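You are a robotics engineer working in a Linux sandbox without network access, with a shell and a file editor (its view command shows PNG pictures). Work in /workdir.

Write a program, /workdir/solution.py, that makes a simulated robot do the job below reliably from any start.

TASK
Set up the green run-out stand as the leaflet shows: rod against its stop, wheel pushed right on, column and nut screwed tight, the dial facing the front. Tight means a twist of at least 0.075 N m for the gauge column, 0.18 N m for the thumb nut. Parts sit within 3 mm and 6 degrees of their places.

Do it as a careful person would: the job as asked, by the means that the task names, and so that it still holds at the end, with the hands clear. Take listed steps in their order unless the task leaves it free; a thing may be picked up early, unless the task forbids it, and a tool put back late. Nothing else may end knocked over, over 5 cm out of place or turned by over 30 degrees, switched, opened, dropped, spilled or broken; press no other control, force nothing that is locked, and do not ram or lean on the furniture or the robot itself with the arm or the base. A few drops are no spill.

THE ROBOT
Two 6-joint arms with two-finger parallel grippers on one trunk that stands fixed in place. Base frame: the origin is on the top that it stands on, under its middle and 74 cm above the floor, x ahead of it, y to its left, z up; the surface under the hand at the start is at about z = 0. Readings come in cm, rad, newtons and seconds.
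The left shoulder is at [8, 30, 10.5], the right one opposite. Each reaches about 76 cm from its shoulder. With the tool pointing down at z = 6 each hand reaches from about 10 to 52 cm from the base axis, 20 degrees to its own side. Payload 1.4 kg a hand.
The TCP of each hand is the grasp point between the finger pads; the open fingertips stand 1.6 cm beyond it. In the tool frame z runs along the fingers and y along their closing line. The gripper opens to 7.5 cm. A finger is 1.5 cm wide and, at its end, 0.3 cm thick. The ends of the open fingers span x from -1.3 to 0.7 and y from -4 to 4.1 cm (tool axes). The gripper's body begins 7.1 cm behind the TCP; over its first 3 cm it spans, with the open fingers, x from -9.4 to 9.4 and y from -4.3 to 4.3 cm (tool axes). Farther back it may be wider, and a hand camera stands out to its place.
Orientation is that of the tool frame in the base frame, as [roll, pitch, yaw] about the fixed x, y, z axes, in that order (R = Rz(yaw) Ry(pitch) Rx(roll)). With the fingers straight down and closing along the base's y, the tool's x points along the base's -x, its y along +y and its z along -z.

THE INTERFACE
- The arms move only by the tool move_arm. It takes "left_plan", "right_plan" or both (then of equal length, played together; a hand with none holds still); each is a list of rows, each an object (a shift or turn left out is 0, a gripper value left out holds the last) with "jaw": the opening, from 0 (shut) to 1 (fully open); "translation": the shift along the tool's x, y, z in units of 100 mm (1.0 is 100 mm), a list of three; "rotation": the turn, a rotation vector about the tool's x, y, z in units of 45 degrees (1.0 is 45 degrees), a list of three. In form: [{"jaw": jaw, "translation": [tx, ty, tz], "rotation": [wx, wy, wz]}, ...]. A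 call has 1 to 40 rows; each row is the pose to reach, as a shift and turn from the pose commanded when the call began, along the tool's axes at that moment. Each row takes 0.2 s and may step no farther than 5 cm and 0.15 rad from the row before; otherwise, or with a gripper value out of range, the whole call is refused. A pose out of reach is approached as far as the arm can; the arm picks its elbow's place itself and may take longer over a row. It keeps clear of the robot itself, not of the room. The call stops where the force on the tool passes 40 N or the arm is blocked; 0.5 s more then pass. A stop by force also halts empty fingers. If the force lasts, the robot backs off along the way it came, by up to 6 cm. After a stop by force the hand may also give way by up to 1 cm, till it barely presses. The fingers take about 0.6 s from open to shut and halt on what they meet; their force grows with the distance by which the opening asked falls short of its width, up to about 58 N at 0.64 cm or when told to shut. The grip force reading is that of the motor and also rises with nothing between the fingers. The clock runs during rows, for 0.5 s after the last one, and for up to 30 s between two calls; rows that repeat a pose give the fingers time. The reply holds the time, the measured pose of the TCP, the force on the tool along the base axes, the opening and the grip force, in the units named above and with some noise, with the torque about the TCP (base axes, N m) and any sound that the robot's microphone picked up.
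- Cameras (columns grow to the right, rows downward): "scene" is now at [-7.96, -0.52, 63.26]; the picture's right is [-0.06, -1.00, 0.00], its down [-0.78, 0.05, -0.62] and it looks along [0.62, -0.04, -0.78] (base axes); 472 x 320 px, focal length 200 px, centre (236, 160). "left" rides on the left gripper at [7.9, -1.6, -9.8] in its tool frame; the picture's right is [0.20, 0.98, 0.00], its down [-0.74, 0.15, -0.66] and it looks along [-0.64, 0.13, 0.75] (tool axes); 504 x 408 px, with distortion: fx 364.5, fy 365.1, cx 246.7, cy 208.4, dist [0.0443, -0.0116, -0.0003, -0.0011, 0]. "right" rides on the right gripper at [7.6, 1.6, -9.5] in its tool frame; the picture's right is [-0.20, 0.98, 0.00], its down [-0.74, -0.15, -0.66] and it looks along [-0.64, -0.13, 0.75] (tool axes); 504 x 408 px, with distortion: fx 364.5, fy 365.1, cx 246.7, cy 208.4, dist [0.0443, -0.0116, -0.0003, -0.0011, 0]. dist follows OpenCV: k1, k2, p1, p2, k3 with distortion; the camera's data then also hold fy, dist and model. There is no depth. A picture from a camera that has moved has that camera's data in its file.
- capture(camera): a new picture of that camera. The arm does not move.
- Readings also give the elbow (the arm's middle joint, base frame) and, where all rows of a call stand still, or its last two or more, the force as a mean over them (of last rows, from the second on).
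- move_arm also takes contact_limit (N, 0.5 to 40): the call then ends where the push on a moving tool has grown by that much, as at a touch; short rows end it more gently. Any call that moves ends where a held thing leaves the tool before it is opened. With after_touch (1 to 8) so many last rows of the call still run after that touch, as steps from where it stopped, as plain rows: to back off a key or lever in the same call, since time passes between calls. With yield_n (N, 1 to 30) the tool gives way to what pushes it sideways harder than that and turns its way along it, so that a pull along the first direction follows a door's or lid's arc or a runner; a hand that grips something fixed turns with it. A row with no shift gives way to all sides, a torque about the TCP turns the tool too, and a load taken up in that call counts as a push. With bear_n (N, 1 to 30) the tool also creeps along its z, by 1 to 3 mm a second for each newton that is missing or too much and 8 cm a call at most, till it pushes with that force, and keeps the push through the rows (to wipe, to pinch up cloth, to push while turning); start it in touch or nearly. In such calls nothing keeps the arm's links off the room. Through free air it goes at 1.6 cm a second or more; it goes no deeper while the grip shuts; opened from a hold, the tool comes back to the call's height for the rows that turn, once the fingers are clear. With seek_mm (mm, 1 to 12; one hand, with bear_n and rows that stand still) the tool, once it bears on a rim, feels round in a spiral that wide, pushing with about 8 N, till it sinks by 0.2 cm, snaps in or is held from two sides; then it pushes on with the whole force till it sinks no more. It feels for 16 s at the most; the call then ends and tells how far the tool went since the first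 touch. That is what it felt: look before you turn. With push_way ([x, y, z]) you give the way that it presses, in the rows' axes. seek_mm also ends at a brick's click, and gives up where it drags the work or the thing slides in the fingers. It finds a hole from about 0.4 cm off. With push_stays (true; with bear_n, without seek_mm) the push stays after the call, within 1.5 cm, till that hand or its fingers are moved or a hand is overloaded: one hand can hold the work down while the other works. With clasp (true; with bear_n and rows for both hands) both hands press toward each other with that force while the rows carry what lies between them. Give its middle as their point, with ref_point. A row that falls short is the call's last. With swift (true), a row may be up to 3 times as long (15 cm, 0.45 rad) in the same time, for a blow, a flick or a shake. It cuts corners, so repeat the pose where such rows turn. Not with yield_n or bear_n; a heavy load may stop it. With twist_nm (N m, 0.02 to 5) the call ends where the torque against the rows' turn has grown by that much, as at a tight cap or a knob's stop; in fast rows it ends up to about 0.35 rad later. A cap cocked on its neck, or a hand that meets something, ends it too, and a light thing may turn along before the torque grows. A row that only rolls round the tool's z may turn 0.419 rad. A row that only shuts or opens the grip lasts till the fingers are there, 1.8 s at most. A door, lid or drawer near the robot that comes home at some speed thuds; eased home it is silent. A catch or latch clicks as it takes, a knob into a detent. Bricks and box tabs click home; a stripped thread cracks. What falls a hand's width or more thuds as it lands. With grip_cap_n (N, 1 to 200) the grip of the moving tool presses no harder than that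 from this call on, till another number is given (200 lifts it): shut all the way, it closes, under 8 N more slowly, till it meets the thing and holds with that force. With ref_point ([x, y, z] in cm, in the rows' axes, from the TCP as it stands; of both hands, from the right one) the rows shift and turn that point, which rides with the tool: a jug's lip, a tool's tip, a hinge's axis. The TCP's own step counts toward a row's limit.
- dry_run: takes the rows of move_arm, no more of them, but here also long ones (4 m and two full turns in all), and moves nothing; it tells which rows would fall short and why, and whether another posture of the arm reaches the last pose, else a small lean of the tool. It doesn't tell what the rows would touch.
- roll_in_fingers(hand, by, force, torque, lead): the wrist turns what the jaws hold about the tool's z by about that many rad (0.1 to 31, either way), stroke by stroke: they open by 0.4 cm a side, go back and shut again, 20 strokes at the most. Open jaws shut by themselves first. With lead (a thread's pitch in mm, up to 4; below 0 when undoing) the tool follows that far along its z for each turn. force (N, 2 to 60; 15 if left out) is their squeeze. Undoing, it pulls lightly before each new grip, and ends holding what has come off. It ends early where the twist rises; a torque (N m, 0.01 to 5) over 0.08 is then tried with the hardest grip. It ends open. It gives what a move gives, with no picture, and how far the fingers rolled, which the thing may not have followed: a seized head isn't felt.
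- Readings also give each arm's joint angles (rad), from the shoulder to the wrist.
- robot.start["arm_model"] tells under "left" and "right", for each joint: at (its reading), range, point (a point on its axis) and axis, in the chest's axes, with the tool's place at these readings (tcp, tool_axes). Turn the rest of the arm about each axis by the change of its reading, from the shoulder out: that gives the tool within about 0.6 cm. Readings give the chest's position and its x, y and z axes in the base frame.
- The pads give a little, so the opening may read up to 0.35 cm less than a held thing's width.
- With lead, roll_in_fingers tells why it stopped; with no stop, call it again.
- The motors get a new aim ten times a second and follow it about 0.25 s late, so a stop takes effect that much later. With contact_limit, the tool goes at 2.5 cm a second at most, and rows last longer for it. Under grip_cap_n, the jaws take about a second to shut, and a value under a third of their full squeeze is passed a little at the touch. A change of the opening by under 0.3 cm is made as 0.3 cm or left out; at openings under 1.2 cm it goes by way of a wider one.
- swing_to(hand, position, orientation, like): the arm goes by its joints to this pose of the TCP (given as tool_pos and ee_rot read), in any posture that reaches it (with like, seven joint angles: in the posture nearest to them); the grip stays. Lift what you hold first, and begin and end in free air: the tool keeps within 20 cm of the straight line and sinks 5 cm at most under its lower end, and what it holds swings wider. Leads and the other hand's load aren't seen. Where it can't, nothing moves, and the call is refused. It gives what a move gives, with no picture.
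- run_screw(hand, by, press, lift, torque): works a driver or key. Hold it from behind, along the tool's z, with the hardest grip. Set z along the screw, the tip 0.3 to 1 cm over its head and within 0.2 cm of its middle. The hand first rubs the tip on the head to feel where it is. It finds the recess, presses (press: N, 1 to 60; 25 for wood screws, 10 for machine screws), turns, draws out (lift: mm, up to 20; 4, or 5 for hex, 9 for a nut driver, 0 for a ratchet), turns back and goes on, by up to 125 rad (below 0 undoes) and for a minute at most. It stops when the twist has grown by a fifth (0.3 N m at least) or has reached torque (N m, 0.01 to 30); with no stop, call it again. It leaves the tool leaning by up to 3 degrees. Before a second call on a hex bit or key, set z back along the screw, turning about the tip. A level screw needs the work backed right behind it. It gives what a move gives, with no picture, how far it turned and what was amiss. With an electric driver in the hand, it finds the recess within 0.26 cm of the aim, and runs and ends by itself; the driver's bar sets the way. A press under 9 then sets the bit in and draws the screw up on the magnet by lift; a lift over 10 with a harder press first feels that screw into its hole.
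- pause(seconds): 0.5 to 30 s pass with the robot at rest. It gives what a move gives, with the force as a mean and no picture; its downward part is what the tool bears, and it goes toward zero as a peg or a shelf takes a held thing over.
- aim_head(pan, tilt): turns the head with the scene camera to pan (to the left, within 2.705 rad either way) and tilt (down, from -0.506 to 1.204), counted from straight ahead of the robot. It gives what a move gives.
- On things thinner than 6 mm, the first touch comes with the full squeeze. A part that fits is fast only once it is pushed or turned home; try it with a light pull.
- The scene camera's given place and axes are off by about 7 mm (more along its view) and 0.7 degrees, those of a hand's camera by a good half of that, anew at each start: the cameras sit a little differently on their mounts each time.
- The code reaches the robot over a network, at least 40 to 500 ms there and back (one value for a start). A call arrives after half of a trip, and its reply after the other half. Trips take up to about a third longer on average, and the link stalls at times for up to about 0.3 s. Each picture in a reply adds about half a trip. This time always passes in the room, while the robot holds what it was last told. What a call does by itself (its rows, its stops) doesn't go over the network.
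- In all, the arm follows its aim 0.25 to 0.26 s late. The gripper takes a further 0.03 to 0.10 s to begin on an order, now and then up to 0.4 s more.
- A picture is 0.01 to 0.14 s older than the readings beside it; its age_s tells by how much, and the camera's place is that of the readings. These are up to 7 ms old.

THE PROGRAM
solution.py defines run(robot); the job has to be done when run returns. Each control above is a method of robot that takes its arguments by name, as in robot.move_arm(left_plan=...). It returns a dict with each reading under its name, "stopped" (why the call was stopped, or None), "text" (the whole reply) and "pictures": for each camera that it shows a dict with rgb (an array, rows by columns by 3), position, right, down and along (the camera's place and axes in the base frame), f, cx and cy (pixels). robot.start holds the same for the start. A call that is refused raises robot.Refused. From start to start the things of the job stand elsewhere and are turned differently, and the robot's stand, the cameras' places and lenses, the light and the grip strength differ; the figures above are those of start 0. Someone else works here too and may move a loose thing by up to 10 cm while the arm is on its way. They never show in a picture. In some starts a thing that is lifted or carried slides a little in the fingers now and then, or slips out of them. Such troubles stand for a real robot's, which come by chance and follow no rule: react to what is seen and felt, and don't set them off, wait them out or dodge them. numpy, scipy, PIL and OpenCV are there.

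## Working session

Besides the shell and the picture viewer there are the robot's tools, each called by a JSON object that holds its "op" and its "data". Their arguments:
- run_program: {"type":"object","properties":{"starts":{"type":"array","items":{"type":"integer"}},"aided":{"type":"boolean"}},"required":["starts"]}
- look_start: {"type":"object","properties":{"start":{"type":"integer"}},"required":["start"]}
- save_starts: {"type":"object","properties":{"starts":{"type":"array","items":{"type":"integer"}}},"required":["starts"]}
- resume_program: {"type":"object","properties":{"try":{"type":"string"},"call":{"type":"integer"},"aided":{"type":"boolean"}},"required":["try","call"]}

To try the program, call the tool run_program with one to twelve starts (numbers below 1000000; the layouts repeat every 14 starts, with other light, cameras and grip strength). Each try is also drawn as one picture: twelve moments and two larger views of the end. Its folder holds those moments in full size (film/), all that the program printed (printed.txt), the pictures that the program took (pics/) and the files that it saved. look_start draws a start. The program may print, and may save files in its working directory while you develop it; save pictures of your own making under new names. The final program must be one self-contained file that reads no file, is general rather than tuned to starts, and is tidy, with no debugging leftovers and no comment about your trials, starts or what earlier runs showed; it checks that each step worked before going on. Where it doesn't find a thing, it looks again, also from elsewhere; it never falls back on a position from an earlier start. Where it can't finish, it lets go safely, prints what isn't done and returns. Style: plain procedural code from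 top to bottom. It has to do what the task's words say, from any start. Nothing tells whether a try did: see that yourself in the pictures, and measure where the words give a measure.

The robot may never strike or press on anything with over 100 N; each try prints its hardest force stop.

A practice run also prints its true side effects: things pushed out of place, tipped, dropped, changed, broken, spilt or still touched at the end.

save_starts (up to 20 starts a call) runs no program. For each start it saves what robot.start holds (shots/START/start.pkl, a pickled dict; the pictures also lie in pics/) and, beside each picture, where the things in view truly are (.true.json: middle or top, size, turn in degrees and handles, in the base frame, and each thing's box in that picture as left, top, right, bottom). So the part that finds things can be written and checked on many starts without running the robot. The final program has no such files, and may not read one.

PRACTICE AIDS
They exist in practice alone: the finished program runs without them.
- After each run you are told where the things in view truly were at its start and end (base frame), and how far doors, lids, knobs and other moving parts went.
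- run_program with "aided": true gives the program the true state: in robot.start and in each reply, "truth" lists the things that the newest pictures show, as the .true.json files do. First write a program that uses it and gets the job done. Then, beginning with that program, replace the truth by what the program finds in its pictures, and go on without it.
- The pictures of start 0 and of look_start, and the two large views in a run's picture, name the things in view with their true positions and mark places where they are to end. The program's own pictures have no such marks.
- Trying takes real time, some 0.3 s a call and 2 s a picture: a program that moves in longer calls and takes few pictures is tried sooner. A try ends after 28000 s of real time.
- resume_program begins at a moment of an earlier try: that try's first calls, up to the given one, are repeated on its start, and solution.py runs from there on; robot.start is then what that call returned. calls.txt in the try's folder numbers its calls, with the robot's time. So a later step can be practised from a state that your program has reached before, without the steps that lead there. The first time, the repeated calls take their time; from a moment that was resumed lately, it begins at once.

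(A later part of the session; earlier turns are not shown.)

```bash
cd /workdir; cat src/s1*.py src/s2*.py src/s3*.py
```

```text
"""Set up the run-out stand as its leaflet shows.

The hand cameras find the stand, and the stand then serves as the target that
calibrates both arms. Every part is found by matching its edges, picked up, measured
in the hand, steered onto its seat under both cameras and checked there.

Lengths are in cm. Poses are 4 x 4 matrices in the stand's frame: the origin is on
the table under the middle of the steel plate, x runs to the back, y to the left.
"""
import cv2
import numpy as np
from scipy.spatial import ConvexHull
from scipy.spatial.transform import Rotation

cv2.setNumThreads(1)
X, Y, Z = np.eye(3)
SAME = np.eye(4)
SIDE = {"left": 1.0, "right": -1.0}
OTHER = {"left": "right", "right": "left"}
RANDOM = np.random.default_rng(0)


class Trouble(Exception):
    """A step did not go as planned."""


# ---------------------------------------------------------------- poses

def frame(axes=np.eye(3), place=(0, 0, 0)):
    axes, place = np.asarray(axes, float), np.asarray(place, float)
    pose = np.zeros(np.broadcast_shapes(axes.shape[:-2], place.shape[:-1]) + (4, 4))
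    pose[..., :3, :3], pose[..., :3, 3], pose[..., 3, 3] = axes, place, 1
    return pose


def at(x, y, z=0):
    return frame(place=np.stack(np.broadcast_arrays(x, y, z), -1))


def turn(axis, angle):
    """The turn about a unit axis, for one angle or many."""
    angle = np.asarray(angle, float)[..., None, None]
    x, y, z = axis
    cross = np.array([[0, -z, y], [z, 0, -x], [-y, x, 0]])
    return frame(np.eye(3) + np.sin(angle) * cross + (1 - np.cos(angle)) * (cross @ cross))


def inv(pose):
    axes = np.swapaxes(pose[..., :3, :3], -1, -2)
    return frame(axes, -(axes @ pose[..., :3, 3:])[..., 0])


def apply(pose, points):
    points = np.asarray(points)
    place = pose[..., None, :3, 3] if pose.ndim > 2 and points.ndim > 1 else pose[..., :3, 3]
    return points @ np.swapaxes(pose[..., :3, :3], -1, -2) + place


def twist(step):
    """The pose that shifts by step[:3] and turns by the rotation vector step[3:]."""
    step = np.asarray(step, float)
    return frame(Rotation.from_rotvec(step[..., 3:6]).as_matrix(), step[..., :3])


def untwist(pose):
    return np.concatenate([pose[..., :3, 3], Rotation.from_matrix(pose[..., :3, :3]).as_rotvec()], -1)


def length(vectors):
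    return np.linalg.norm(vectors, axis=-1)


def unit(vectors):
    return vectors / np.maximum(length(vectors), 1e-12)[..., None]


def grid(*axes):
    return np.stack(np.meshgrid(*axes, indexing="ij"), -1).reshape(-1, len(axes))


def around(count):
    return np.arange(count) * 2 * np.pi / count


def between(start, end, count):
    """Poses on the straight way from start to end, the end included."""
    share = np.arange(1, count + 1)[:, None] / count
    return start @ twist(share * untwist(inv(start) @ end))


# ---------------------------------------------------------------- the arms' joints

LOW = np.array([-2.583, -1.536, 0.39, -1.536, 0.035, -2.059])
HIGH = np.array([3.019, 2.059, 3.054, 1.536, 3.107, 2.059])
UPPER_ARM, FOREARM, WRIST, TOOL = 26.4, (-6, 0, 24.5), 7.4, (4.4, 0, 16.63)
FLEX = np.array([0, 0.0009, 0.0009, 0.01, 0.015, 0])  # in rad per N m
DOWN = frame(np.diag([-1.0, 1, -1]))

ARM = {}  # for each hand: its calibration, its last readings and what it holds


def chain(hand, q):
    """The frames of the links and of the tool, seen from the arm's foot."""
    side = SIDE[hand]
    links = [at(0, 0, 10.5) @ turn(Z, -side * q[..., 0])]
    for offset, axis, angle in (((2, 0, 0), Y, q[..., 1]), ((0, 0, UPPER_ARM), Y, q[..., 2]),
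                                (FOREARM, Y, q[..., 3]), ((0, 0, WRIST), X, side * (np.pi / 2 - q[..., 4])),
                                ((0, 0, 0), Z, -side * q[..., 5])):
        links.append(links[-1] @ at(*offset) @ turn(axis, angle))
    return links + [links[-1] @ at(*TOOL)]


def solve(hand, pose):
    """The joint angles for a tool pose seen from the arm's foot; a straight elbow if it is too far."""
    side = SIDE[hand]
    wrist = pose[..., :3, 3] - pose[..., :3, :3] @ np.array(TOOL) - (0, 0, 10.5)
    swing = np.arctan2(wrist[..., 1], wrist[..., 0])
    local = turn(Z, -swing) @ pose
    pitch = np.arctan2(local[..., 0, 2], local[..., 2, 2]) % (2 * np.pi)
    lean = -np.arcsin(np.clip(local[..., 1, 2], -1, 1))
    rest = turn(X, -lean) @ turn(Y, -pitch) @ local
    out = length(wrist[..., :2]) - 2 - WRIST * np.sin(pitch)
    up = wrist[..., 2] - WRIST * np.cos(pitch)
    first, second = UPPER_ARM, length(FOREARM)
    bend = np.arccos(np.clip((out ** 2 + up ** 2 - first ** 2 - second ** 2) / (2 * first * second), -1, 1))
    shoulder = np.arctan2(out, up) - np.arctan2(second * np.sin(bend), first + second * np.cos(bend))
    elbow = bend + np.arctan2(-FOREARM[0], FOREARM[2])
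    return np.stack([-side * swing, shoulder, elbow, pitch - shoulder - elbow, np.pi / 2 - side * lean,
                     -side * np.arctan2(rest[..., 1, 0], rest[..., 0, 0])], -1)


def foot(hand):
    return at(6, 30 * SIDE[hand])


def sag(q):
    """How far the joints give under the arm's weight without their readings showing it."""
    shoulder, elbow, pitch = np.moveaxis(np.cumsum(q[..., 1:4], -1), -1, 0)
    wrist = (0.85 + 0.44 * np.sin(q[..., 4])) * np.sin(pitch)
    forearm = wrist + 4.3 * np.sin(elbow) - 1.35 * np.cos(elbow)
    torques = [0 * wrist, forearm + 7.6 * np.sin(shoulder), forearm, wrist, -0.5 * np.cos(pitch) * np.cos(q[..., 4]), 0 * wrist]
    return np.stack(torques, -1) * FLEX


def tool_at(hand, q):
    """Where the tool truly is when the joints read q."""
    arm = ARM[hand]
    return arm["foot"] @ chain(hand, q + arm["offset"] + sag(q))[-1] @ arm["tip"]


def joints_for(hand, pose):
    """What the joints read when the tool truly is at a pose."""
    arm = ARM[hand]
    q = solve(hand, inv(arm["foot"]) @ pose @ inv(arm["tip"])) - arm["offset"]
    return q - sag(q)


def true_joints(hand, q):
    """How the arm stands on its true base when the joints read q."""
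    arm = ARM[hand]
    return solve(hand, inv(arm["base"]) @ tool_at(hand, q) @ inv(arm["tip"]))


def leeway(hand, q):
    """How far the joints are from the nearest limit, as read and in truth, and the wrist from over the foot."""
    both = np.array([q, true_joints(hand, q)])
    shoulder, elbow, pitch = np.moveaxis(np.cumsum(both[..., 1:4], -1), -1, 0)
    out = 2 + UPPER_ARM * np.sin(shoulder) + FOREARM[2] * np.sin(elbow) + FOREARM[0] * np.cos(elbow) + WRIST * np.sin(pitch)
    return np.minimum(np.minimum(both - LOW, HIGH - both).min(-1), (out - 8) / 40).min(0)


def tool(hand):
    return tool_at(hand, ARM[hand]["q"])


# ---------------------------------------------------------------- shapes
# A shape holds points on its edges with their directions, cones whose outlines
# depend on the viewpoint, and convex solids that hide things and are in the way.

def shape(points=(), directions=(), faces=np.zeros(6), cones=(), solids=(), pose=SAME):
    points = apply(pose, np.reshape(points, (-1, 3)))
    planes, bounds = [], []
    for corners in (apply(pose, solid) for solid in solids):
        sides = ConvexHull(corners).equations
        sides = sides[np.unique(sides.round(4) + 0, axis=0, return_index=True)[1]]
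        planes.append(np.resize(sides, (20, 4)))
        middle = (corners.min(0) + corners.max(0)) / 2
        bounds.append([*middle, length(corners - middle).max()])
    cones = [[*apply(pose, z0 * Z), *apply(pose, z1 * Z), r0, r1] for r0, z0, r1, z1 in cones]
    return {"points": points, "directions": np.reshape(directions, (-1, 3)) @ pose[:3, :3].T,
            "faces": np.tile(faces, (len(points), 1)), "cones": np.reshape(cones, (-1, 8)),
            "planes": np.reshape(planes, (-1, 20, 4)), "bounds": np.reshape(bounds, (-1, 4))}


def join(*shapes):
    return {key: np.concatenate([each[key] for each in shapes]) for key in shapes[0]}


def solids(form, pose=SAME):
    """The solids of a shape that stands at a pose."""
    return {"planes": form["planes"] @ inv(pose),
            "bounds": np.c_[apply(pose, form["bounds"][:, :3]), form["bounds"][:, 3]]}


def line(start, end, step=0.3, faces=np.zeros(6)):
    """A straight edge. Given the normals of its two faces, it counts only as an outline."""
    way = np.subtract(end, start)
    count = max(1, int(round(length(way), 1) / step + 0.01))
    return shape(start + np.outer((np.arange(count) + 0.5) / count, way), np.tile(unit(way), (count, 1)), faces)


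def circle(radius, z, count):
    return apply(turn(Z, around(count)), (radius, 0, z))


def ring(radius, z, pose=SAME):
    count = int(np.clip(round(radius, 1) * 20 + 0.1, 12, 48))
    return shape(circle(radius, z, count), np.cross(Z, circle(1, 0, count)), pose=pose)


def lathe(profile, pose=SAME, smooth=()):
    """A turned body from (radius, z) pairs; those listed as smooth show no ring."""
    cones = [(*a, *b) for a, b in zip(profile, profile[1:]) if abs(a[1] - b[1]) > 1e-6]
    bodies = [np.r_[circle(0.98 * r0, z0, 16), circle(0.98 * r1, z1, 16)] for r0, z0, r1, z1 in cones
              if z1 - z0 > 1.1 * abs(r1 - r0)]
    rings = [ring(radius, z, pose) for i, (radius, z) in enumerate(profile) if i not in smooth]
    return join(shape(cones=cones, solids=bodies, pose=pose), *rings)


def prism(outline, z0, z1, pose=SAME, step=0.3, pieces=(slice(None),)):
    """An outline drawn out along z; pieces name the corners of its convex parts."""
    low, high = (apply(pose, [(*corner, z) for corner in outline]) for z in (z0, z1))
    pairs = [*zip(low, np.roll(low, 1, 0)), *zip(high, np.roll(high, 1, 0)), *zip(low, high)]
    return join(shape(solids=[np.r_[low[i], high[i]] for i in pieces]), *[line(a, b, step) for a, b in pairs])


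def box(x0, x1, y0, y1, z0, z1, pose=SAME, step=0.3):
    return prism([(x0, y0), (x1, y0), (x1, y1), (x0, y1)], z0, z1, pose, step)


def slab(x, half_x, half_y, height, chamfer):
    """A plate on the table with chamfered edges."""
    edges, corners = [], []
    for out, far, wide in ((X, half_x, half_y), (-X, half_x, half_y), (Y, half_y, half_x), (-Y, half_y, half_x)):
        along = np.cross(Z, out) * (wide - chamfer)
        for reach, z, faces in ((far - chamfer, height, np.r_[Z, out + Z]), (far, height - chamfer, np.r_[out + Z, out]),
                                (far, chamfer, np.r_[out, out - Z])):
            middle = x * X + reach * out + z * Z
            edges.append(line(middle - along, middle + along, 0.6, faces))
            corners += [middle - along, middle + along]
    return join(shape(solids=[corners]), *edges)


def edges(form, eye):
    """Edge points and directions of a shape seen from eye (in the shape's frame), outlines included."""
    points, directions = [form["points"]], [form["directions"]]
    for cone in form["cones"]:
        low, high, (r0, r1) = cone[:3], cone[3:6], cone[6:]
        height, axis = length(high - low), unit(high - low)
        level = (eye - low) @ axis
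        out = eye - low - level * axis
        near = np.clip((r0 + (r1 - r0) * level / height) / max(length(out), 1e-6), -1, 1)
        count = int(np.clip(round(height, 1) / 0.25 + 0.01, 1, 32))
        for side in (1, -1):
            radial = near * unit(out) + side * np.sqrt(1 - near ** 2) * np.cross(axis, unit(out))
            start, end = low + r0 * radial, high + r1 * radial
            points.append(start + np.outer((np.arange(count) + 0.5) / count, end - start))
            directions.append(np.tile(unit(end - start), (count, 1)))
    return np.concatenate(points), np.concatenate(directions)


def hidden(bodies, eye, points, slack=0.1):
    """Which points lie behind more than a sliver of any solid."""
    ways, far = unit(points - eye), length(points - eye)
    centres, radii = bodies["bounds"][:, :3] - eye, bodies["bounds"][:, 3]
    along = ways @ centres.T
    ray, body = np.nonzero(((centres ** 2).sum(1) - along ** 2 < radii ** 2) & (along - radii < far[:, None]))
    outside = (bodies["planes"] @ np.r_[eye, 1])[body]
    rate = np.einsum("nkj,nj->nk", bodies["planes"][body, :, :3], ways[ray])
    cross = -outside / np.where(np.abs(rate) < 1e-7, 1e-7, rate)
    enter = np.where(rate <= -1e-7, cross, 0).max(1, initial=0)
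    leave = np.where(rate > -1e-7, cross, 1e9).min(1, initial=1e9)
    result = np.zeros(len(points), bool)
    result[ray[np.minimum(leave, far[ray]) - enter > slack]] = True
    return result


def gaps(bodies, points, radii, most=3.0):
    """For each ball, the distance to the nearest solid, counted up to most."""
    flat, sizes = points.reshape(-1, 3), np.broadcast_to(radii, points.shape[:-1]).ravel()
    result, squares = np.full(len(flat), most), (flat ** 2).sum(1)
    low, high = flat.min(0) - sizes.max() - most, flat.max(0) + sizes.max() + most
    for planes, (*centre, radius) in zip(bodies["planes"], bodies["bounds"]):
        if length(np.clip(centre, low, high) - centre) < radius:
            near = np.nonzero(squares - 2 * flat @ centre + np.dot(centre, centre) < (sizes + radius + most) ** 2)[0]
            distance = (planes[:, :3] @ flat[near].T + planes[:, 3:]).max(0) - sizes[near]
            result[near] = np.minimum(result[near], distance)
    return result.reshape(points.shape[:-1])


# ---------------------------------------------------------------- the robot's body

OPEN, NARROW = 7.5, 0.6
# Sections of a finger: z, from x, to x, thickness.
FINGER = np.array([(1.6, -0.45, 0.59, 0.28), (0.16, -1.75, 0.6, 0.53), (-1.2, -2.97, 0.61, 0.76),
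                   (-3.3, -5, 0.63, 1.65), (-5.2, -9.4, 0.7, 2.4), (-7.1, -9.4, 0.95, 2.4)])
FINGER_SOLID = shape(solids=[[(x, y, z) for z, x0, x1, thick in FINGER[i:i + 2] for x in (x0 - 0.1, x1 + 0.05)
                              for y in (-0.03, thick + 0.08)] for i in range(5)])
MIRROR = frame(np.diag([1.0, -1, 1]))
BALL_SIDES = unit(ConvexHull([np.roll((0, a, b * 1.618), k) for a in (1, -1) for b in (1, -1)
                              for k in range(3)]).equations[:, :3])
# Balls (x, y, z, radius) in the frames of the links; the last ones, in the left tool's frame.
LINK_BALLS = {0: [(0, 0, -8, 3.8), (1, 0, -1, 5)],
              1: [(0, 0, z, 4.3) for z in (5, 10.5, 16, 21.5)],
              2: [(0, 0, 0, 5.2)] + [(-6, 0, z, 3.8) for z in (2, 7, 12, 16.5, 21, 24.5)],
              3: [(-2, 0, 3.7, 3.8), (-3, 0, 7.4, 3.8), (1, 0, 7.4, 3.8)],
              6: [(-4.4, 0, -12.5, 3.5), (0.5, 0, -11.5, 1.6), (3, -0.6, -12, 1.4), (5.5, -1.2, -12, 1.4)]
              + [(x, y, -9, 2.1) for x in (-7.5, -4.4, -1.2) for y in (-3.9, -1.3, 1.3, 3.9)]
              + [(x, y, z, 1.55) for x, z in ((9.4, -10), (7.8, -11.4)) for y in (-2.8, -0.7)]}
SHOULDER_BALLS, CAMERA_BALLS = 6, 4


def section_balls(z):
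    x0, x1, thick = (np.interp(-z, -FINGER[:, 0], FINGER[:, i]) for i in (1, 2, 3))
    count = int((x1 - x0 - thick) / max(0.55, 0.75 * thick)) + 2
    return [(x, side * thick / 2, z, thick / 2) for x in np.linspace(x0 + thick / 2, x1 - thick / 2, count) for side in (1, -1)]


FINGER_BALLS = np.concatenate([section_balls(z) for z in (1.45, 0.95, 0.35, -0.35, -1.2, -2.1, -3.1, -4.2, -5.8)])


def finger_balls(opening):
    """Centres, in the tool's frame, of the balls that make up the fingers, for one opening or many."""
    return FINGER_BALLS[:, :3] + np.multiply.outer(opening, np.outer(np.sign(FINGER_BALLS[:, 1]), Y / 2))


def arm_balls(hand, q):
    """Centres and radii of the balls that make up an arm, without its fingers."""
    arm = ARM[hand]
    links = [arm["base"] @ link for link in chain(hand, true_joints(hand, q))]
    links[6] = links[6] @ arm["tip"] @ (SAME if hand == "left" else MIRROR)
    centres = [apply(links[i], np.array(balls)[:, :3]) for i, balls in LINK_BALLS.items()]
    return np.concatenate(centres, -2), np.concatenate([np.array(balls)[:, 3] for balls in LINK_BALLS.values()])


def ball_solids(centres, radii):
    offsets = -centres @ BALL_SIDES.T - radii[:, None]
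    return {"planes": np.dstack([np.broadcast_to(BALL_SIDES, (len(radii), 20, 3)), offsets]),
            "bounds": np.c_[centres, 1.26 * radii]}


def finger_solids(pose, opening):
    return join(*[solids(FINGER_SOLID, pose @ flip @ at(0, opening / 2)) for flip in (SAME, MIRROR)])


# ---------------------------------------------------------------- the things

PLATE = 2.2
DOWEL = [(0.29, PLATE), (0.29, PLATE + 0.8), (0.17, PLATE + 0.92)]
STAND_OUTLINE = join(slab(4, 9, 16.5, PLATE, 0.2),
                     *[line((3.4 * a, 10 * b, PLATE), (3.4 * b, -10 * a, PLATE), 0.4) for a in (1, -1) for b in (1, -1)])
STAND = join(STAND_OUTLINE,
             *[lathe(DOWEL, at(x, y), (1,)) for x in (-1.7, 1.7) for y in (-7, 7)],
             lathe([(1.02, PLATE), (1.02, PLATE + 1.53)], at(0, 13.35), (0,)),
             lathe([(0.36, PLATE), (0.36, PLATE + 1.12), (0.26, PLATE + 1.22)], at(7, 0), (1,)),
             lathe([(0.29, PLATE), (0.29, PLATE + 8.9), (0.17, PLATE + 9.1)], at(11.6, 0), (1,)),
             *[join(ring(0.73, 2.25, at(x, y)), shape(solids=[np.r_[circle(0.6, PLATE, 6), circle(0.6, 2.8, 6)]], pose=at(x, y)))
               for x in (-3.9, 11.9) for y in (-15.4, 15.4)])
MAST = lathe([(5.8, 0), (5.8, 5), (4.2, 9), (4.2, 60)])
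ARM_PLATE = box(-4, 4, -10.5, 10.5, 0, 0.3)
BEHIND_STAND = box(16, 45, -45, 45, 0, 28)  # kept clear until the leaflet has been found
UPRIGHT = turn(X, np.pi / 2)  # stands a drawing in x and y up into x and z
FLIP = turn(X, np.pi)


def vee(half, height, mouth, apex, thick, pose=SAME, foot=0.0):
    corners = [(half, foot), (half, height), (mouth, height), (0, apex), (-mouth, height), (-half, height), (-half, foot)]
    return prism(corners, -thick / 2, thick / 2, pose @ UPRIGHT, pieces=([0, 1, 2, 3, 6], [0, 3, 4, 5, 6]))


def frame_lines(y0, y1, v0, v1):
    """A rectangle on the leaflet's sloping face."""
    corners = apply(turn(Y, 0.524), [(0, y0, v0), (0, y1, v0), (0, y1, v1), (0, y0, v1)])
    return join(*[line(corners[i - 1], corners[i], 0.8) for i in range(4)])


def kind(form, colour, middle, skin, rests, step=0.3, twins=(), wobble=0.03, sure=0.5):
    """What is known of a kind of thing.

    Its colour is strongest at middle. The skin lists a colour, points that have it and the way they face.
    Rests are the ways it can lie, step is how finely it is searched for, twins are poses that look alike,
    wobble is how far it may lean, and sure is the likeness that leaves no doubt.
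    """
    points = np.concatenate([edges(form, 100 * eye)[0] for eye in np.eye(3) + 0.01])
    hull = points[np.unique((points / 0.5).round(), axis=0, return_index=True)[1]]
    rests = [at(0, 0, -apply(rest, points)[:, 2].min()) @ rest for rest in rests]
    return {"form": form, "hull": hull, "colour": colour, "middle": np.array(middle, float), "skin": skin,
            "rests": rests, "step": step, "twins": twins, "wobble": wobble, "sure": sure}


FACE = turn(Y, -np.pi / 2)  # from the dial's frame to one whose z leaves its face
VEE = kind(vee(2.8, 4.6, 1.8, 2.8, 2.6), "blue", (0, 0, 2),
           [("blue", grid([-2, -1, 1, 2], [-0.7, 0.7], [0.8, 2.4]), 0 * Z)],
           [SAME, UPRIGHT, turn(Y, np.pi / 2), FLIP], twins=[at(0, 0, 4.6) @ FLIP])
KIND = {
    "stand": {"form": STAND},
    "unknown": {"form": BEHIND_STAND},
    "leaflet": kind(join(shape(solids=[[(x, y, z) for x, z in ((0.2, 0), (15.4, 26.3), (19.3, 0)) for y in (-21, 21)]]),
                         frame_lines(-21, 21, 0.3, 30.3), frame_lines(-19.7, -10.5, 2.2, 7.2),
                         frame_lines(-10.1, 10.1, 1.05, 27.3), frame_lines(-20.2, 20.2, 9.75, 18.55)),
                    "green", (2.35, -15.1, 4.07), [("green", apply(turn(Y, 0.524), grid([0], [-11.5, -13, -17, -18.5], [5.5, 6.5])), 0 * Z)],
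                    [SAME], step=0.6, wobble=0.005),
    "cradle": kind(join(slab(0, 6, 10, 1, 0.2), vee(2.4, 3.3, 1.9, 1.4, 2.4, at(-3.2, -4), 1),
                        *[vee(1.03, 3.15, 0.85, 2.3, 1.2, at(3.5, y), 1) for y in (-7, 7)]),
                   "pale", (0, 0, 1), [("pale", grid([-4, 0], [0, 4, 8], [1]), 0 * Z)], [SAME], step=0.7,
                   twins=[turn(Z, np.pi)], wobble=0.005, sure=0.32),
    "board": kind(join(slab(0, 6.5, 4, 1, 0.2), lathe([(1.05, 1), (1.05, 2.6)], at(-4, 0)), ring(0.6, 2.6, at(-4, 0)),
                       lathe([(0.95, 1), (0.95, 5.6)], at(3.5, 0)), ring(0.45, 5.6, at(3.5, 0))),
                  "pale", (0, 0, 1), [("pale", grid([-5, 0, 5], [-2.7, 2.7], [1]), 0 * Z)], [SAME], step=0.5,
                  twins=[turn(Z, np.pi)], wobble=0.005),
    "vee": VEE,
    "second vee": VEE,
    "stop": kind(lathe([(0.49, 0), (0.49, 1.5), (0.79, 1.5), (0.79, 4.9), (0.63, 5.1)]), "red", (0, 0, 3.3),
                 [("red", grid([0], [0], [2, 2.6, 3.2, 3.8, 4.4]), 0 * Z)], [SAME, FLIP, UPRIGHT]),
    "rod": kind(lathe([(0.6, 0), (0.6, 21.5), (0.4, 21.5), (0.4, 23.8), (0.2, 24)], smooth=(3,)), "black", (0, 0, 22.8),
                [("black", grid([0], [0], [22, 22.5, 23, 23.5]), 0 * Z)], [UPRIGHT], step=0.4, twins=[at(0, 0, 24) @ FLIP], wobble=0.005),
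    "wheel": kind(join(lathe([(2, -0.9), (2, 0.9)]), *[ring(radius, z) for radius in (0.52, 0.9) for z in (-0.9, 0.9)]),
                  "black", (0, 0, 0), [("black", circle(1.5, 0, 10), 0 * Z)], [UPRIGHT, SAME]),
    "column": kind(join(lathe([(1.3, 0), (1.3, 2.18), (0.6, 2.18), (0.6, 8.2), (0.38, 8.33), (0.38, 10.2)]), ring(0.4, 0)),
                   "clutter", (0, 0, 1.5), [], [SAME, turn(X, 1.685)], step=0.35, sure=0.42),
    "sleeve": kind(join(lathe([(1.28, 0), (1.28, 5)]), ring(0.63, 0), ring(0.63, 5)), "yellow", (0, 0, 2.5),
                   [("yellow", np.r_[circle(0.9, 1, 5), circle(0.9, 4, 5)], 0 * Z)], [SAME, UPRIGHT]),
    "arm": kind(join(box(-8.1, 6, -1.1, 1.1, 0, 1.4, step=0.45), *[ring(radius, z, at(x, 0)) for z in (0, 1.4)
                                                          for x, radius in ((-7, 0.42), (0, 0.63), (4.6, 0.34))]),
                "orange", (-1.05, 0, 0.7), [("orange", grid([-7.8, -5, -3, 2, 3.5, 5.5], [-0.6, 0.6], [0.7]), 0 * Z)],
                [SAME, UPRIGHT], step=0.4, twins=[at(-2.1, 0) @ turn(Z, np.pi)], wobble=0.012),
    "nut": kind(join(lathe([(0.87, 0), (0.87, 0.53), (1.39, 0.53), (1.39, 1.57)]), ring(0.48, 0), ring(0.48, 1.57)),
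                "yellow", (0, 0, 1.05), [("yellow", circle(0.95, 1.05, 8), 0 * Z)], [SAME, FLIP, UPRIGHT],
                twins=[at(0, 0, 1.57) @ FLIP]),
    "dial": kind(join(lathe([(2.43, -1), (2.6, -0.83), (2.6, 0.88)], FACE), ring(2.66, 1.02, FACE), lathe([(0.28, 2.6), (0.28, 3.4)], smooth=(0,)),
                      lathe([(0.15, -7.45), (0.15, -5.9), (0.39, -5.7), (0.39, -3.2), (0.7, -3.2), (0.7, -2.55)], smooth=(0, 1))),
                 "black", (0, 0, 0), [("black", apply(FACE, circle(1.5, -1, 8)), X), ("not black", apply(FACE, circle(1.5, 1, 8)), -X)],
                 [FACE, inv(FACE), turn(X, 1.23), turn(X, -1.23)], twins=np.r_[turn(X, around(48)), turn(X, around(48)) @ turn(Z, np.pi)], wobble=0.3),
}
FIXTURES = ("leaflet", "cradle", "board")
HOMES = {"rod": ("cradle", at(3.5, 12, 3.2) @ UPRIGHT), "wheel": ("cradle", at(-3.2, -4, 4.2) @ UPRIGHT)}
WHERE = {}  # the last known pose of every thing
```

```bash
cd /workdir; cat src/s4*.py src/s5*.py
```

```text
# ---------------------------------------------------------------- pictures

RECENT = []  # the few shots whose filtered images are kept


def filtered(shot, key):
    """A shot's colour gradients (in units of its grain), edge directions or hue, saturation and value."""
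    images = shot["images"]
    if not images:
        RECENT.append(images)
        if len(RECENT) > 7:
            RECENT.pop(0).clear()
    if key not in images:
        if key == "gradient":
            smooth = cv2.GaussianBlur(shot["rgb"].astype(np.float32), (0, 0), 0.7)
            gx, gy = cv2.Scharr(smooth, -1, 1, 0, scale=1 / 32), cv2.Scharr(smooth, -1, 0, 1, scale=1 / 32)
            grain = max(float(np.median(length(gx[::4, ::4]))), 0.6)
            images[key] = gx / grain, gy / grain
        elif key == "hsv":
            smooth = cv2.GaussianBlur(shot["rgb"].astype(np.float32) / 255, (0, 0), 0.9)
            images[key] = cv2.split(cv2.cvtColor(smooth, cv2.COLOR_RGB2HSV))
        elif key == 0:
            gx, gy = filtered(shot, "gradient")
            xx, yy, xy = (np.einsum("ijk,ijk->ij", a, b) for a, b in ((gx, gx), (gy, gy), (gx, gy)))
            images[key] = np.dstack([xx - yy, 2 * xy]) / (xx + yy + 16)[..., None]
        else:
            images[key] = cv2.GaussianBlur(filtered(shot, 0), (0, 0), key)
    return images[key]


HUES = {"green": (125, 180, 0.27), "blue": (208, 255, 0.48), "red": (335, 8, 0.45), "orange": (8, 33, 0.45),
        "yellow": (34, 64, 0.4)}


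def coloured(shot, colour):
    """An image that is 1 where the shot has that colour. Black and pale are measured against the table."""
    kept = shot.setdefault("colours", {})
    if colour not in kept:
        hue, saturation, value = filtered(shot, "hsv")
        blueness = saturation * np.cos(np.radians(hue - 215))
        grey = ((saturation < 0.35) & (value > 0.6 * np.percentile(value[::4, ::4], 85)))[:260]
        bright, blue = (np.median(image[:260][grey]) if grey.any() else 0 for image in (value, blueness))
        masks = {name: ((hue - low) % 360 < (high - low) % 360) & (saturation > least) & (value > 0.08)
                 for name, (low, high, least) in HUES.items()}
        masks["black"] = (value < 0.55 * bright) & (saturation < 0.4)
        masks["not black"] = ~masks["black"]
        masks["pale"] = (value > 0.9 * bright) & (saturation < 0.3) & (value / max(bright, 0.1) + 3 * (blue - blueness) > 1.2)
        strong = filtered(shot, 0) * (length(filtered(shot, 0)) > 0.45)[..., None]
        masks["clutter"] = cv2.GaussianBlur(length(strong), (0, 0), 6) - length(cv2.GaussianBlur(strong, (0, 0), 6)) > 0.08
        kept.update({name: np.packbits(mask, 1) for name, mask in masks.items()})
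    return np.unpackbits(kept[colour], 1).astype(np.float32)


def project(shot, points):
    """Pixels of points given in the camera's frame."""
    depth = np.maximum(points[..., 2], 0.5)
    x, y = points[..., 0] / depth, points[..., 1] / depth
    k1, k2, p1, p2 = map(float, shot["dist"][:4])
    r2 = np.minimum(x * x + y * y, 2)
    radial = 1 + r2 * (k1 + k2 * r2)
    return np.stack([shot["f"] * (x * radial + 2 * p1 * x * y + p2 * (r2 + 2 * x * x)) + shot["cx"],
                     shot["fy"] * (y * radial + p1 * (r2 + 2 * y * y) + 2 * p2 * x * y) + shot["cy"]], -1)


def framed(shot, points):
    """Whether points given in the camera's frame fall inside the picture."""
    pixels = project(shot, points)
    return (points[..., 2] > 2) & (pixels > 3).all(-1) & (pixels < np.array(shot["rgb"].shape[1::-1]) - 4).all(-1)


def sample(image, pixels):
    pixels = pixels.astype(np.float32)
    return cv2.remap(image, pixels[..., 0], pixels[..., 1], cv2.INTER_LINEAR, borderMode=cv2.BORDER_REPLICATE)


def furniture(without=()):
    """The solids of everything known but the arms."""
    feet = [ARM[hand]["base"] for hand in SIDE]
    middle = (feet[0] @ at(-6, -30) + feet[1] @ at(-6, 30)) / 2
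    return join(solids(MAST, at(*middle[:2, 3])), *[solids(ARM_PLATE, pose) for pose in feet],
                *[solids(KIND[name]["form"], pose) for name, pose in WHERE.items() if name not in without])


def screens(shot, without=()):
    """The solids that may hide things in a shot."""
    bodies = [furniture(without)]
    for hand, (q, opening) in shot["arms"].items():
        centres, radii = arm_balls(hand, q)
        pose = tool_at(hand, q)
        if hand == shot["hand"]:
            exact = shot["camera"] @ inv(ARM[hand]["mount"])
            centres, radii = apply(exact @ inv(pose), centres[:-CAMERA_BALLS]), radii[:-CAMERA_BALLS]
            pose = exact
        bodies += [ball_solids(centres, radii), finger_solids(pose, opening)]
    return join(*bodies)


def in_sight(shot, points, bodies):
    """Whether a shot shows these points of the room."""
    seen = framed(shot, apply(inv(shot["camera"]), points))
    seen[seen] = ~hidden(bodies, shot["camera"][:3, 3], points[seen])
    return seen


def outline(shot, form, pose, bodies=None):
    """The edge points that show of a shape at a pose in the camera's frame, their pixels and normals."""
    eye = inv(pose)[:3, 3]
    points, directions = edges(form, eye)
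    local = apply(pose, points)
    pixels = project(shot, local)
    along = project(shot, apply(pose, points + 0.01 * directions)) - pixels
    seen = framed(shot, local) & (length(along) > 0.002 * shot["f"] / np.maximum(local[:, 2], 1))
    ways = form["points"] - eye
    seen[:len(ways)] &= (ways * form["faces"][:, :3]).sum(1) * (ways * form["faces"][:, 3:]).sum(1) <= 0
    seen[seen] = ~hidden(form, eye, points[seen])
    if bodies is not None:
        seen[seen] = ~hidden(bodies, shot["camera"][:3, 3], apply(shot["camera"], local[seen]))
    return points[seen], pixels[seen], unit(along[seen])[:, ::-1] * (-1, 1)


def nearest_edges(shot, pixels, normals, reach):
    """How far along its normal the likeliest edge lies from each pixel, and how strong it is."""
    steps = np.arange(-reach - 1, reach + 1.1, 0.5)
    across = pixels[:, None] + steps[:, None] * normals[:, None]
    along = (normals[:, ::-1] * (1, -1))[:, None]
    gx, gy = (sum(sample(image, across + k * along) for k in (-1.5, 0, 1.5)) / 3 for image in filtered(shot, "gradient"))
    nx, ny = normals[:, None, :1], normals[:, None, 1:]
    power = np.maximum(length(gx * nx + gy * ny) - length(gx * ny - gy * nx), 0)
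    inner = power[:, 1:-1]
    score = ((inner >= power[:, :-2]) & (inner > power[:, 2:]) & (inner > 2)) * np.sqrt(inner)
    score = score * np.exp(-(steps[1:-1] / reach) ** 2)
    row, best = np.arange(len(pixels)), score.argmax(1)
    before, peak, after = (power[row, best + k] for k in range(3))
    offset = steps[best + 1] + 0.25 * (before - after) / np.minimum(before - 2 * peak + after, -1e-6)
    return offset, np.where(score[row, best] > 0, peak, 0)


def fit(terms, spread, reaches, x=None):
    """Adjust x, expected within spread of zero, till shapes lie on the edges of shots.

    A term is (shot, shape, function from x to the shape's pose in the camera, solids in the way).
    Gives x, its information matrix and, for each term, the edge points that fit and that should show.
    """
    prior = np.diag(1 / np.square(spread))
    x = np.zeros(len(prior)) if x is None else x
    for reach in reaches:
        rows, misses, trust, counts = [np.zeros((0, len(x)))], [[]], [[]], []
        for shot, form, place, bodies in terms:
            points, pixels, normals = outline(shot, form, place(x), bodies)
            counts.append(len(points))
            if len(points):
                offset, strength = nearest_edges(shot, pixels, normals, reach)
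                moved = project(shot, apply(np.array([place(x + step) for step in 1e-4 * np.eye(len(x))]), points))
                rows.append(((moved - pixels) * normals).sum(2).T / 1e-4)
                misses.append(np.where(strength > 0, -offset, 99))
                trust.append(np.minimum(strength / 8, 1))
        rows, misses, trust = (np.concatenate(each) for each in (rows, misses, trust))
        step = 0 * x
        for share in (2, 3, 4, 4, 5):
            weight = trust / (1 + ((misses + rows @ step) / max(reach / share, 0.5)) ** 2) ** 2 / max(reach / 3, 1) ** 2
            information = rows.T @ (rows * weight[:, None])
            step = -np.linalg.solve(information + prior, rows.T @ (weight * misses) + prior @ x)
        x = x + step
    good = [each.sum() for each in np.split(np.abs(misses + rows @ step) < 1, np.cumsum(counts)[:-1])]
    return x, information, np.array(good), np.array(counts)


def agreement(shot, form, poses, bodies=None, blur=0):
    """How well a shape's edges match a shot at each of many poses in the camera's frame, all close to the first."""
    points, _, normals = outline(shot, form, poses[0], bodies)
    count = len(points)
    if count < 8:
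        return np.zeros(len(poses)), 0
    points, normals = points[::count // 110 + 1], normals[::count // 110 + 1]
    found = sample(filtered(shot, blur), project(shot, apply(poses.astype(np.float32), points.astype(np.float32))))
    wanted = np.c_[normals[:, 0] ** 2 - normals[:, 1] ** 2, 2 * normals[:, 0] * normals[:, 1]]
    return found.reshape(len(poses), -1) @ wanted.ravel().astype(np.float32) / len(points), count
# ---------------------------------------------------------------- moving and looking

LINK = {}  # the robot
STIFFNESS = np.array([80, 80, 80, 15, 10, 10])  # of the joints, in N m per rad


def read_pose(reply, hand):
    return frame(Rotation.from_euler("xyz", reply[hand + "_ee_rot"]).as_matrix(), reply[hand + "_tool_pos"])


def read_camera(picture):
    axes = np.array([picture["right"], picture["down"], picture["along"]]).T
    return frame(Rotation.from_matrix(axes).as_matrix(), picture["position"])


def take_in(reply):
    for hand, arm in ARM.items():
        arm.update(q=solve(hand, inv(foot(hand)) @ read_pose(reply, hand)), opening=reply[hand + "_grip_width"],
                   force=np.array(reply[hand + "_ft_force"]), torque=np.array(reply[hand + "_torque"]))
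        if arm["holds"]:
            WHERE[arm["holds"]] = tool(hand) @ arm["grip"]


def snap(hand):
    """A new shot from the camera of a hand at rest."""
    picture = LINK["robot"].capture(camera=hand)["pictures"][hand]
    shot = {key: picture[key] for key in ("rgb", "f", "cx", "cy")}
    shot.update(fy=picture.get("fy", picture["f"]), dist=picture.get("dist", np.zeros(5)), hand=hand, images={},
                arms={name: (arm["q"], arm["opening"]) for name, arm in ARM.items()},
                camera=tool(hand) @ ARM[hand]["mount"])
    ARM[hand]["shot"] = shot
    DEV.shot(shot)  #dev
    return shot


def drive(hand, path, jaw=None, pressing=False):
    """Play joint angles as rows. Unless pressing, the next move starts from where the arm has got to."""
    arm = ARM[hand]
    path = joint_path(hand, [arm["aim"], *path], 4.2)
    for first in range(0, len(path), 40):
        part = path[first:first + 40]
        steps = untwist(inv(chain(hand, arm["aim"])[-1]) @ chain(hand, part)[-1])
        rows = [{"translation": (step[:3] / 10).tolist(), "rotation": (step[3:] / (np.pi / 4)).tolist()} for step in steps]
        if jaw is not None:
            rows = [dict(row, jaw=float(np.clip(jaw / OPEN, 0, 1))) for row in rows]
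        try:
            reply = LINK["robot"].move_arm(**{hand + "_plan": rows})
        except LINK["robot"].Refused as refusal:
            raise Trouble(f"the {hand} arm refused a move: {refusal}") from refusal
        take_in(reply)
        DEV.moved(hand, part, reply)  #dev
        arm["aim"], name = part[-1], arm["holds"]
        if name and arm["opening"] < 0.2:
            arm.update(holds=None, aim=arm["q"])
            WHERE[name] = at(*tool(hand)[:2, 3]) @ KIND[name]["rests"][0]
            raise Trouble(f"the {name} has slipped out of the fingers")
        if reply["stopped"] or "out of reach" in reply["text"]:
            arm["aim"] = arm["q"]
            return reply
    if not pressing:
        arm["aim"] = arm["q"]
    return reply


def glide(hand, pose, step):
    """Move the tool in a straight line."""
    start = tool_at(hand, ARM[hand]["aim"])
    way = untwist(inv(start) @ pose)
    path = list(joints_for(hand, between(start, pose, int(max(length(way[:3]) / step, length(way[3:]) / 0.1)) + 1)))
    return drive(hand, path + path[-1:])


def settle(hand, pose, within, step=1.5):
    """Move the tool to a pose in free air and take out what the soft joints leave."""
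    for _ in range(4):
        stopped = glide(hand, pose, step)["stopped"]
        miss = untwist(inv(pose) @ tool(hand))
        miss = max(length(miss[:3]), 6 * length(miss[3:]))
        if stopped or miss < within:
            break
    if miss > within + 0.5:
        raise Trouble(f"the {hand} hand is held back")


def strain(hand, q, point, force):
    """How far beyond q the soft joints have to aim for the tool to push at a point with a force."""
    local = apply(inv(tool_at(hand, q)), point)
    return (apply(tool_at(hand, q + 1e-4 * np.eye(6)), local) - point) @ force * 100 / STIFFNESS


def set_jaw(hand, opening):
    drive(hand, [ARM[hand]["aim"]] * 4, jaw=opening, pressing=True)


def body_balls(hand, q, opening, load):
    """Centres and radii of the balls of an arm at many joint angles, with its fingers and its load."""
    centres, radii = arm_balls(hand, q)
    poses = tool_at(hand, q)
    return (np.concatenate([centres, apply(poses, finger_balls(opening)), apply(poses, load)], 1),
            np.r_[radii + 0.5, FINGER_BALLS[:, 3], np.zeros(len(load))])


def spacing(points, sizes, centres, radii):
    """For each of many sets of balls, the least gap to some other balls."""
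    squares = (points ** 2).sum(2)[..., None] - 2 * points @ centres.T + (centres ** 2).sum(1)
    return (np.sqrt(np.maximum(squares, 0)) - sizes[:, None] - radii).min((1, 2))


def clearance(hand, q, opening, bodies, load=np.zeros((0, 3)), shun="booked"):
    """The room left round an arm at joint angles q, with points of a load in the tool's frame.

    Of the other arm it shuns just the "foot", the "arm" as it stands, or also where that is "booked" to go.
    """
    centres, radii = body_balls(hand, np.atleast_2d(q), opening, load)
    points, sizes, beyond = centres[:, SHOULDER_BALLS:], radii[SHOULDER_BALLS:], SHOULDER_BALLS + len(LINK_BALLS[2])
    room = np.minimum(gaps(bodies, points, sizes), points[..., 2] - sizes).min(1)
    for ball in range(SHOULDER_BALLS):
        room = np.minimum(room, (length(centres[:, beyond:] - centres[:, ball, None]) - radii[beyond:]).min(1) - radii[ball] + 0.5)
    other = ARM[OTHER[hand]]
    for posture in [other["q"], *other["booked"]][:None if shun == "booked" else 1]:
        centres, radii = body_balls(OTHER[hand], posture[None], other["opening"], load_of(OTHER[hand])[::4])
        margins = np.where(np.arange(len(radii)) < len(LINK_BALLS[0]), 0, -99 if shun == "foot" else 2.5)
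        room = np.minimum(room, spacing(points, sizes, centres[0], radii + margins))
    return room


def load_of(hand):
    name = ARM[hand]["holds"]
    return apply(ARM[hand]["grip"], KIND[name]["hull"]) if name else np.zeros((0, 3))


def joint_path(hand, stops, step):
    """Joint angles through some stops, so close that the tool moves by less than step between them."""
    path = []
    for start, end in zip(stops, stops[1:]):
        poses = chain(hand, np.linspace(start, end, 9))[-1]
        moves = untwist(inv(poses[:-1]) @ poses[1:])
        count = int(max(8 * length(moves[:, :3]).max(), 240 * length(moves[:, 3:]).max(), 30 * abs(end - start).max()) / step) + 1
        path += list(np.linspace(start, end, count + 1)[1:])


def route(hand, goal):
    """Stops on a free way to some joint angles; it keeps high, as loose things may have been moved."""
    arm = ARM[hand]
    start, opening, load, bodies = arm["q"], arm["opening"], load_of(hand), furniture((arm["holds"],))
    ends = clearance(hand, [start, goal], opening, bodies, load, "arm")
    if ends[1] < -0.4:
        return None
    lowest = np.r_[load, [(0, 0, 1.6), (-9.4, 0, -6.5), (10, 0, -8.5)]]

    def cost(stops):
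        path = np.concatenate([np.linspace(a, b, 7) for a, b in zip(stops, stops[1:])])
        poses = tool_at(hand, path)
        low = np.maximum(11.5 - apply(poses, lowest)[..., 2].min(1), 0)
        return (length(np.diff(path, axis=0)) + 0.02 * length(np.diff(poses[:, :2, 3], axis=0)) * low[1:]).sum()

    def is_free(stops):
        path = joint_path(hand, stops, 2.0)
        away = np.minimum(*[length(path - end) * 5 + min(room, 1) - 0.15 for end, room in zip((start, goal), ends)])
        return (leeway(hand, path).min() > min(leeway(hand, start), 0) - 0.01
                and (clearance(hand, path, opening, bodies, load, "arm") > np.minimum(away, 1.5)).all())

    def raised(q):
        lifts = [(0, -a, -b, 0, 0, 0) for a, b in ((0.15, 0), (0.3, 0), (0.1, 0.25), (0.3, 0.3))]
        return [[]] + [[np.clip(q + lift, LOW + 0.1, HIGH - 0.1)] for lift in lifts]

    ways = [[start, *a, *b, goal] for a in raised(start) for b in raised(goal)]
    for attempt in range(4):
        for stops in sorted(ways, key=cost):
            if is_free(stops):
                return stops
        ways = []
        for _ in range(30):
            share = np.sort(RANDOM.uniform(0, 1, (1 + attempt, 1)), 0)
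            via = start + share * (goal - start) + RANDOM.normal((0, -0.3, -0.1, 0, 0, 0), 0.35, (1 + attempt, 6))
            ways.append([start, *raised(start)[RANDOM.integers(3)], *np.clip(via, LOW + 0.12, HIGH - 0.12),
                         *raised(goal)[RANDOM.integers(3)], goal])
    return None


def travel(hand, goal, jaw=None):
    """Take an arm to some joint angles by a free way; whether it got there."""
    stops = route(hand, goal)
    if stops is None:
        DEV.say("no route", hand, goal)  #dev
        return False
    path = list(joint_path(hand, [ARM[hand]["aim"]] + stops[1:], 3.2 if ARM[hand]["holds"] else 4.0))
    before = ([ARM[hand]["aim"]] + path)[-2]
    reply = drive(hand, path[:-1] + [before + share * (goal - before) for share in (0.6, 0.9, 1, 1)], jaw=jaw)
    if reply["stopped"]:
        raise Trouble(f"the {hand} arm was stopped on its way: {reply['stopped']}")
    return abs(ARM[hand]["q"] - goal).max() < 0.12


def park(hand):
    """Draw an arm back to its own side, high above the table."""
    for swing in (0.0, -0.4, -0.8, -1.3, 0.4):
        goal = np.array([swing, -0.35, 1.45, 1.3, np.pi / 2, 0])
        room = clearance(hand, goal, ARM[hand]["opening"], furniture((ARM[hand]["holds"],)), load_of(hand))[0]
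        if room > 2 and (length(goal - ARM[hand]["q"]) < 0.1 or travel(hand, goal)):
            return


def viewpoints(hand, targets, near, far, steep, lowest, opening=NARROW, askew=0.0, most=60):
    """Random joint angles, in reach and clear of things, from which the camera faces one of some targets.

    The target shows within askew of the spot just past the fingertips, under a slope whose sine is at least steep.
    """
    count, targets = 12000, np.atleast_2d(targets)
    targets = targets[RANDOM.integers(len(targets), size=count)]
    way = targets - ARM[hand]["foot"][:3, 3]
    swing, lean, pitch, spin = RANDOM.uniform((-1.2, -1.1, -0.7, -np.pi), (1.2, 1.1, 1.2, np.pi), (count, 4)).T
    poses = turn(Z, np.arctan2(way[:, 1], way[:, 0]) + swing) @ turn(X, lean) @ turn(Y, -pitch) @ DOWN @ turn(Z, spin)
    sight = unit((0, -0.27, 1) + RANDOM.uniform(-askew, askew, (count, 3)) * (1, 0.5, 0))
    spot = apply(ARM[hand]["mount"], RANDOM.uniform(near, far, (count, 1)) * sight)
    poses[:, :3, 3] = targets - (poses[:, :3, :3] @ spot[..., None])[..., 0]
    slope = unit((poses @ ARM[hand]["mount"])[:, :3, 3] - targets)[:, 2]
    q = joints_for(hand, poses[(slope > steep) & (poses[:, 2, 3] > lowest)])
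    q, free = q[leeway(hand, q) > 0.06], []
    for first in range(0, len(q), 150):
        if len(free) < most:
            free += list(q[first:first + 150][clearance(hand, q[first:first + 150], opening, furniture()) > 2])
    return np.reshape(free[:most], (-1, 6))


def pretend(hand, q, shot, opening=None):
    """What a shot like this one would cover if it were taken at other joint angles."""
    arms = {name: (arm["q"], arm["opening"]) for name, arm in ARM.items()}
    arms[hand] = q, ARM[hand]["opening"] if opening is None else opening
    return dict(shot, hand=hand, arms=arms, camera=tool_at(hand, q) @ ARM[hand]["mount"])
```

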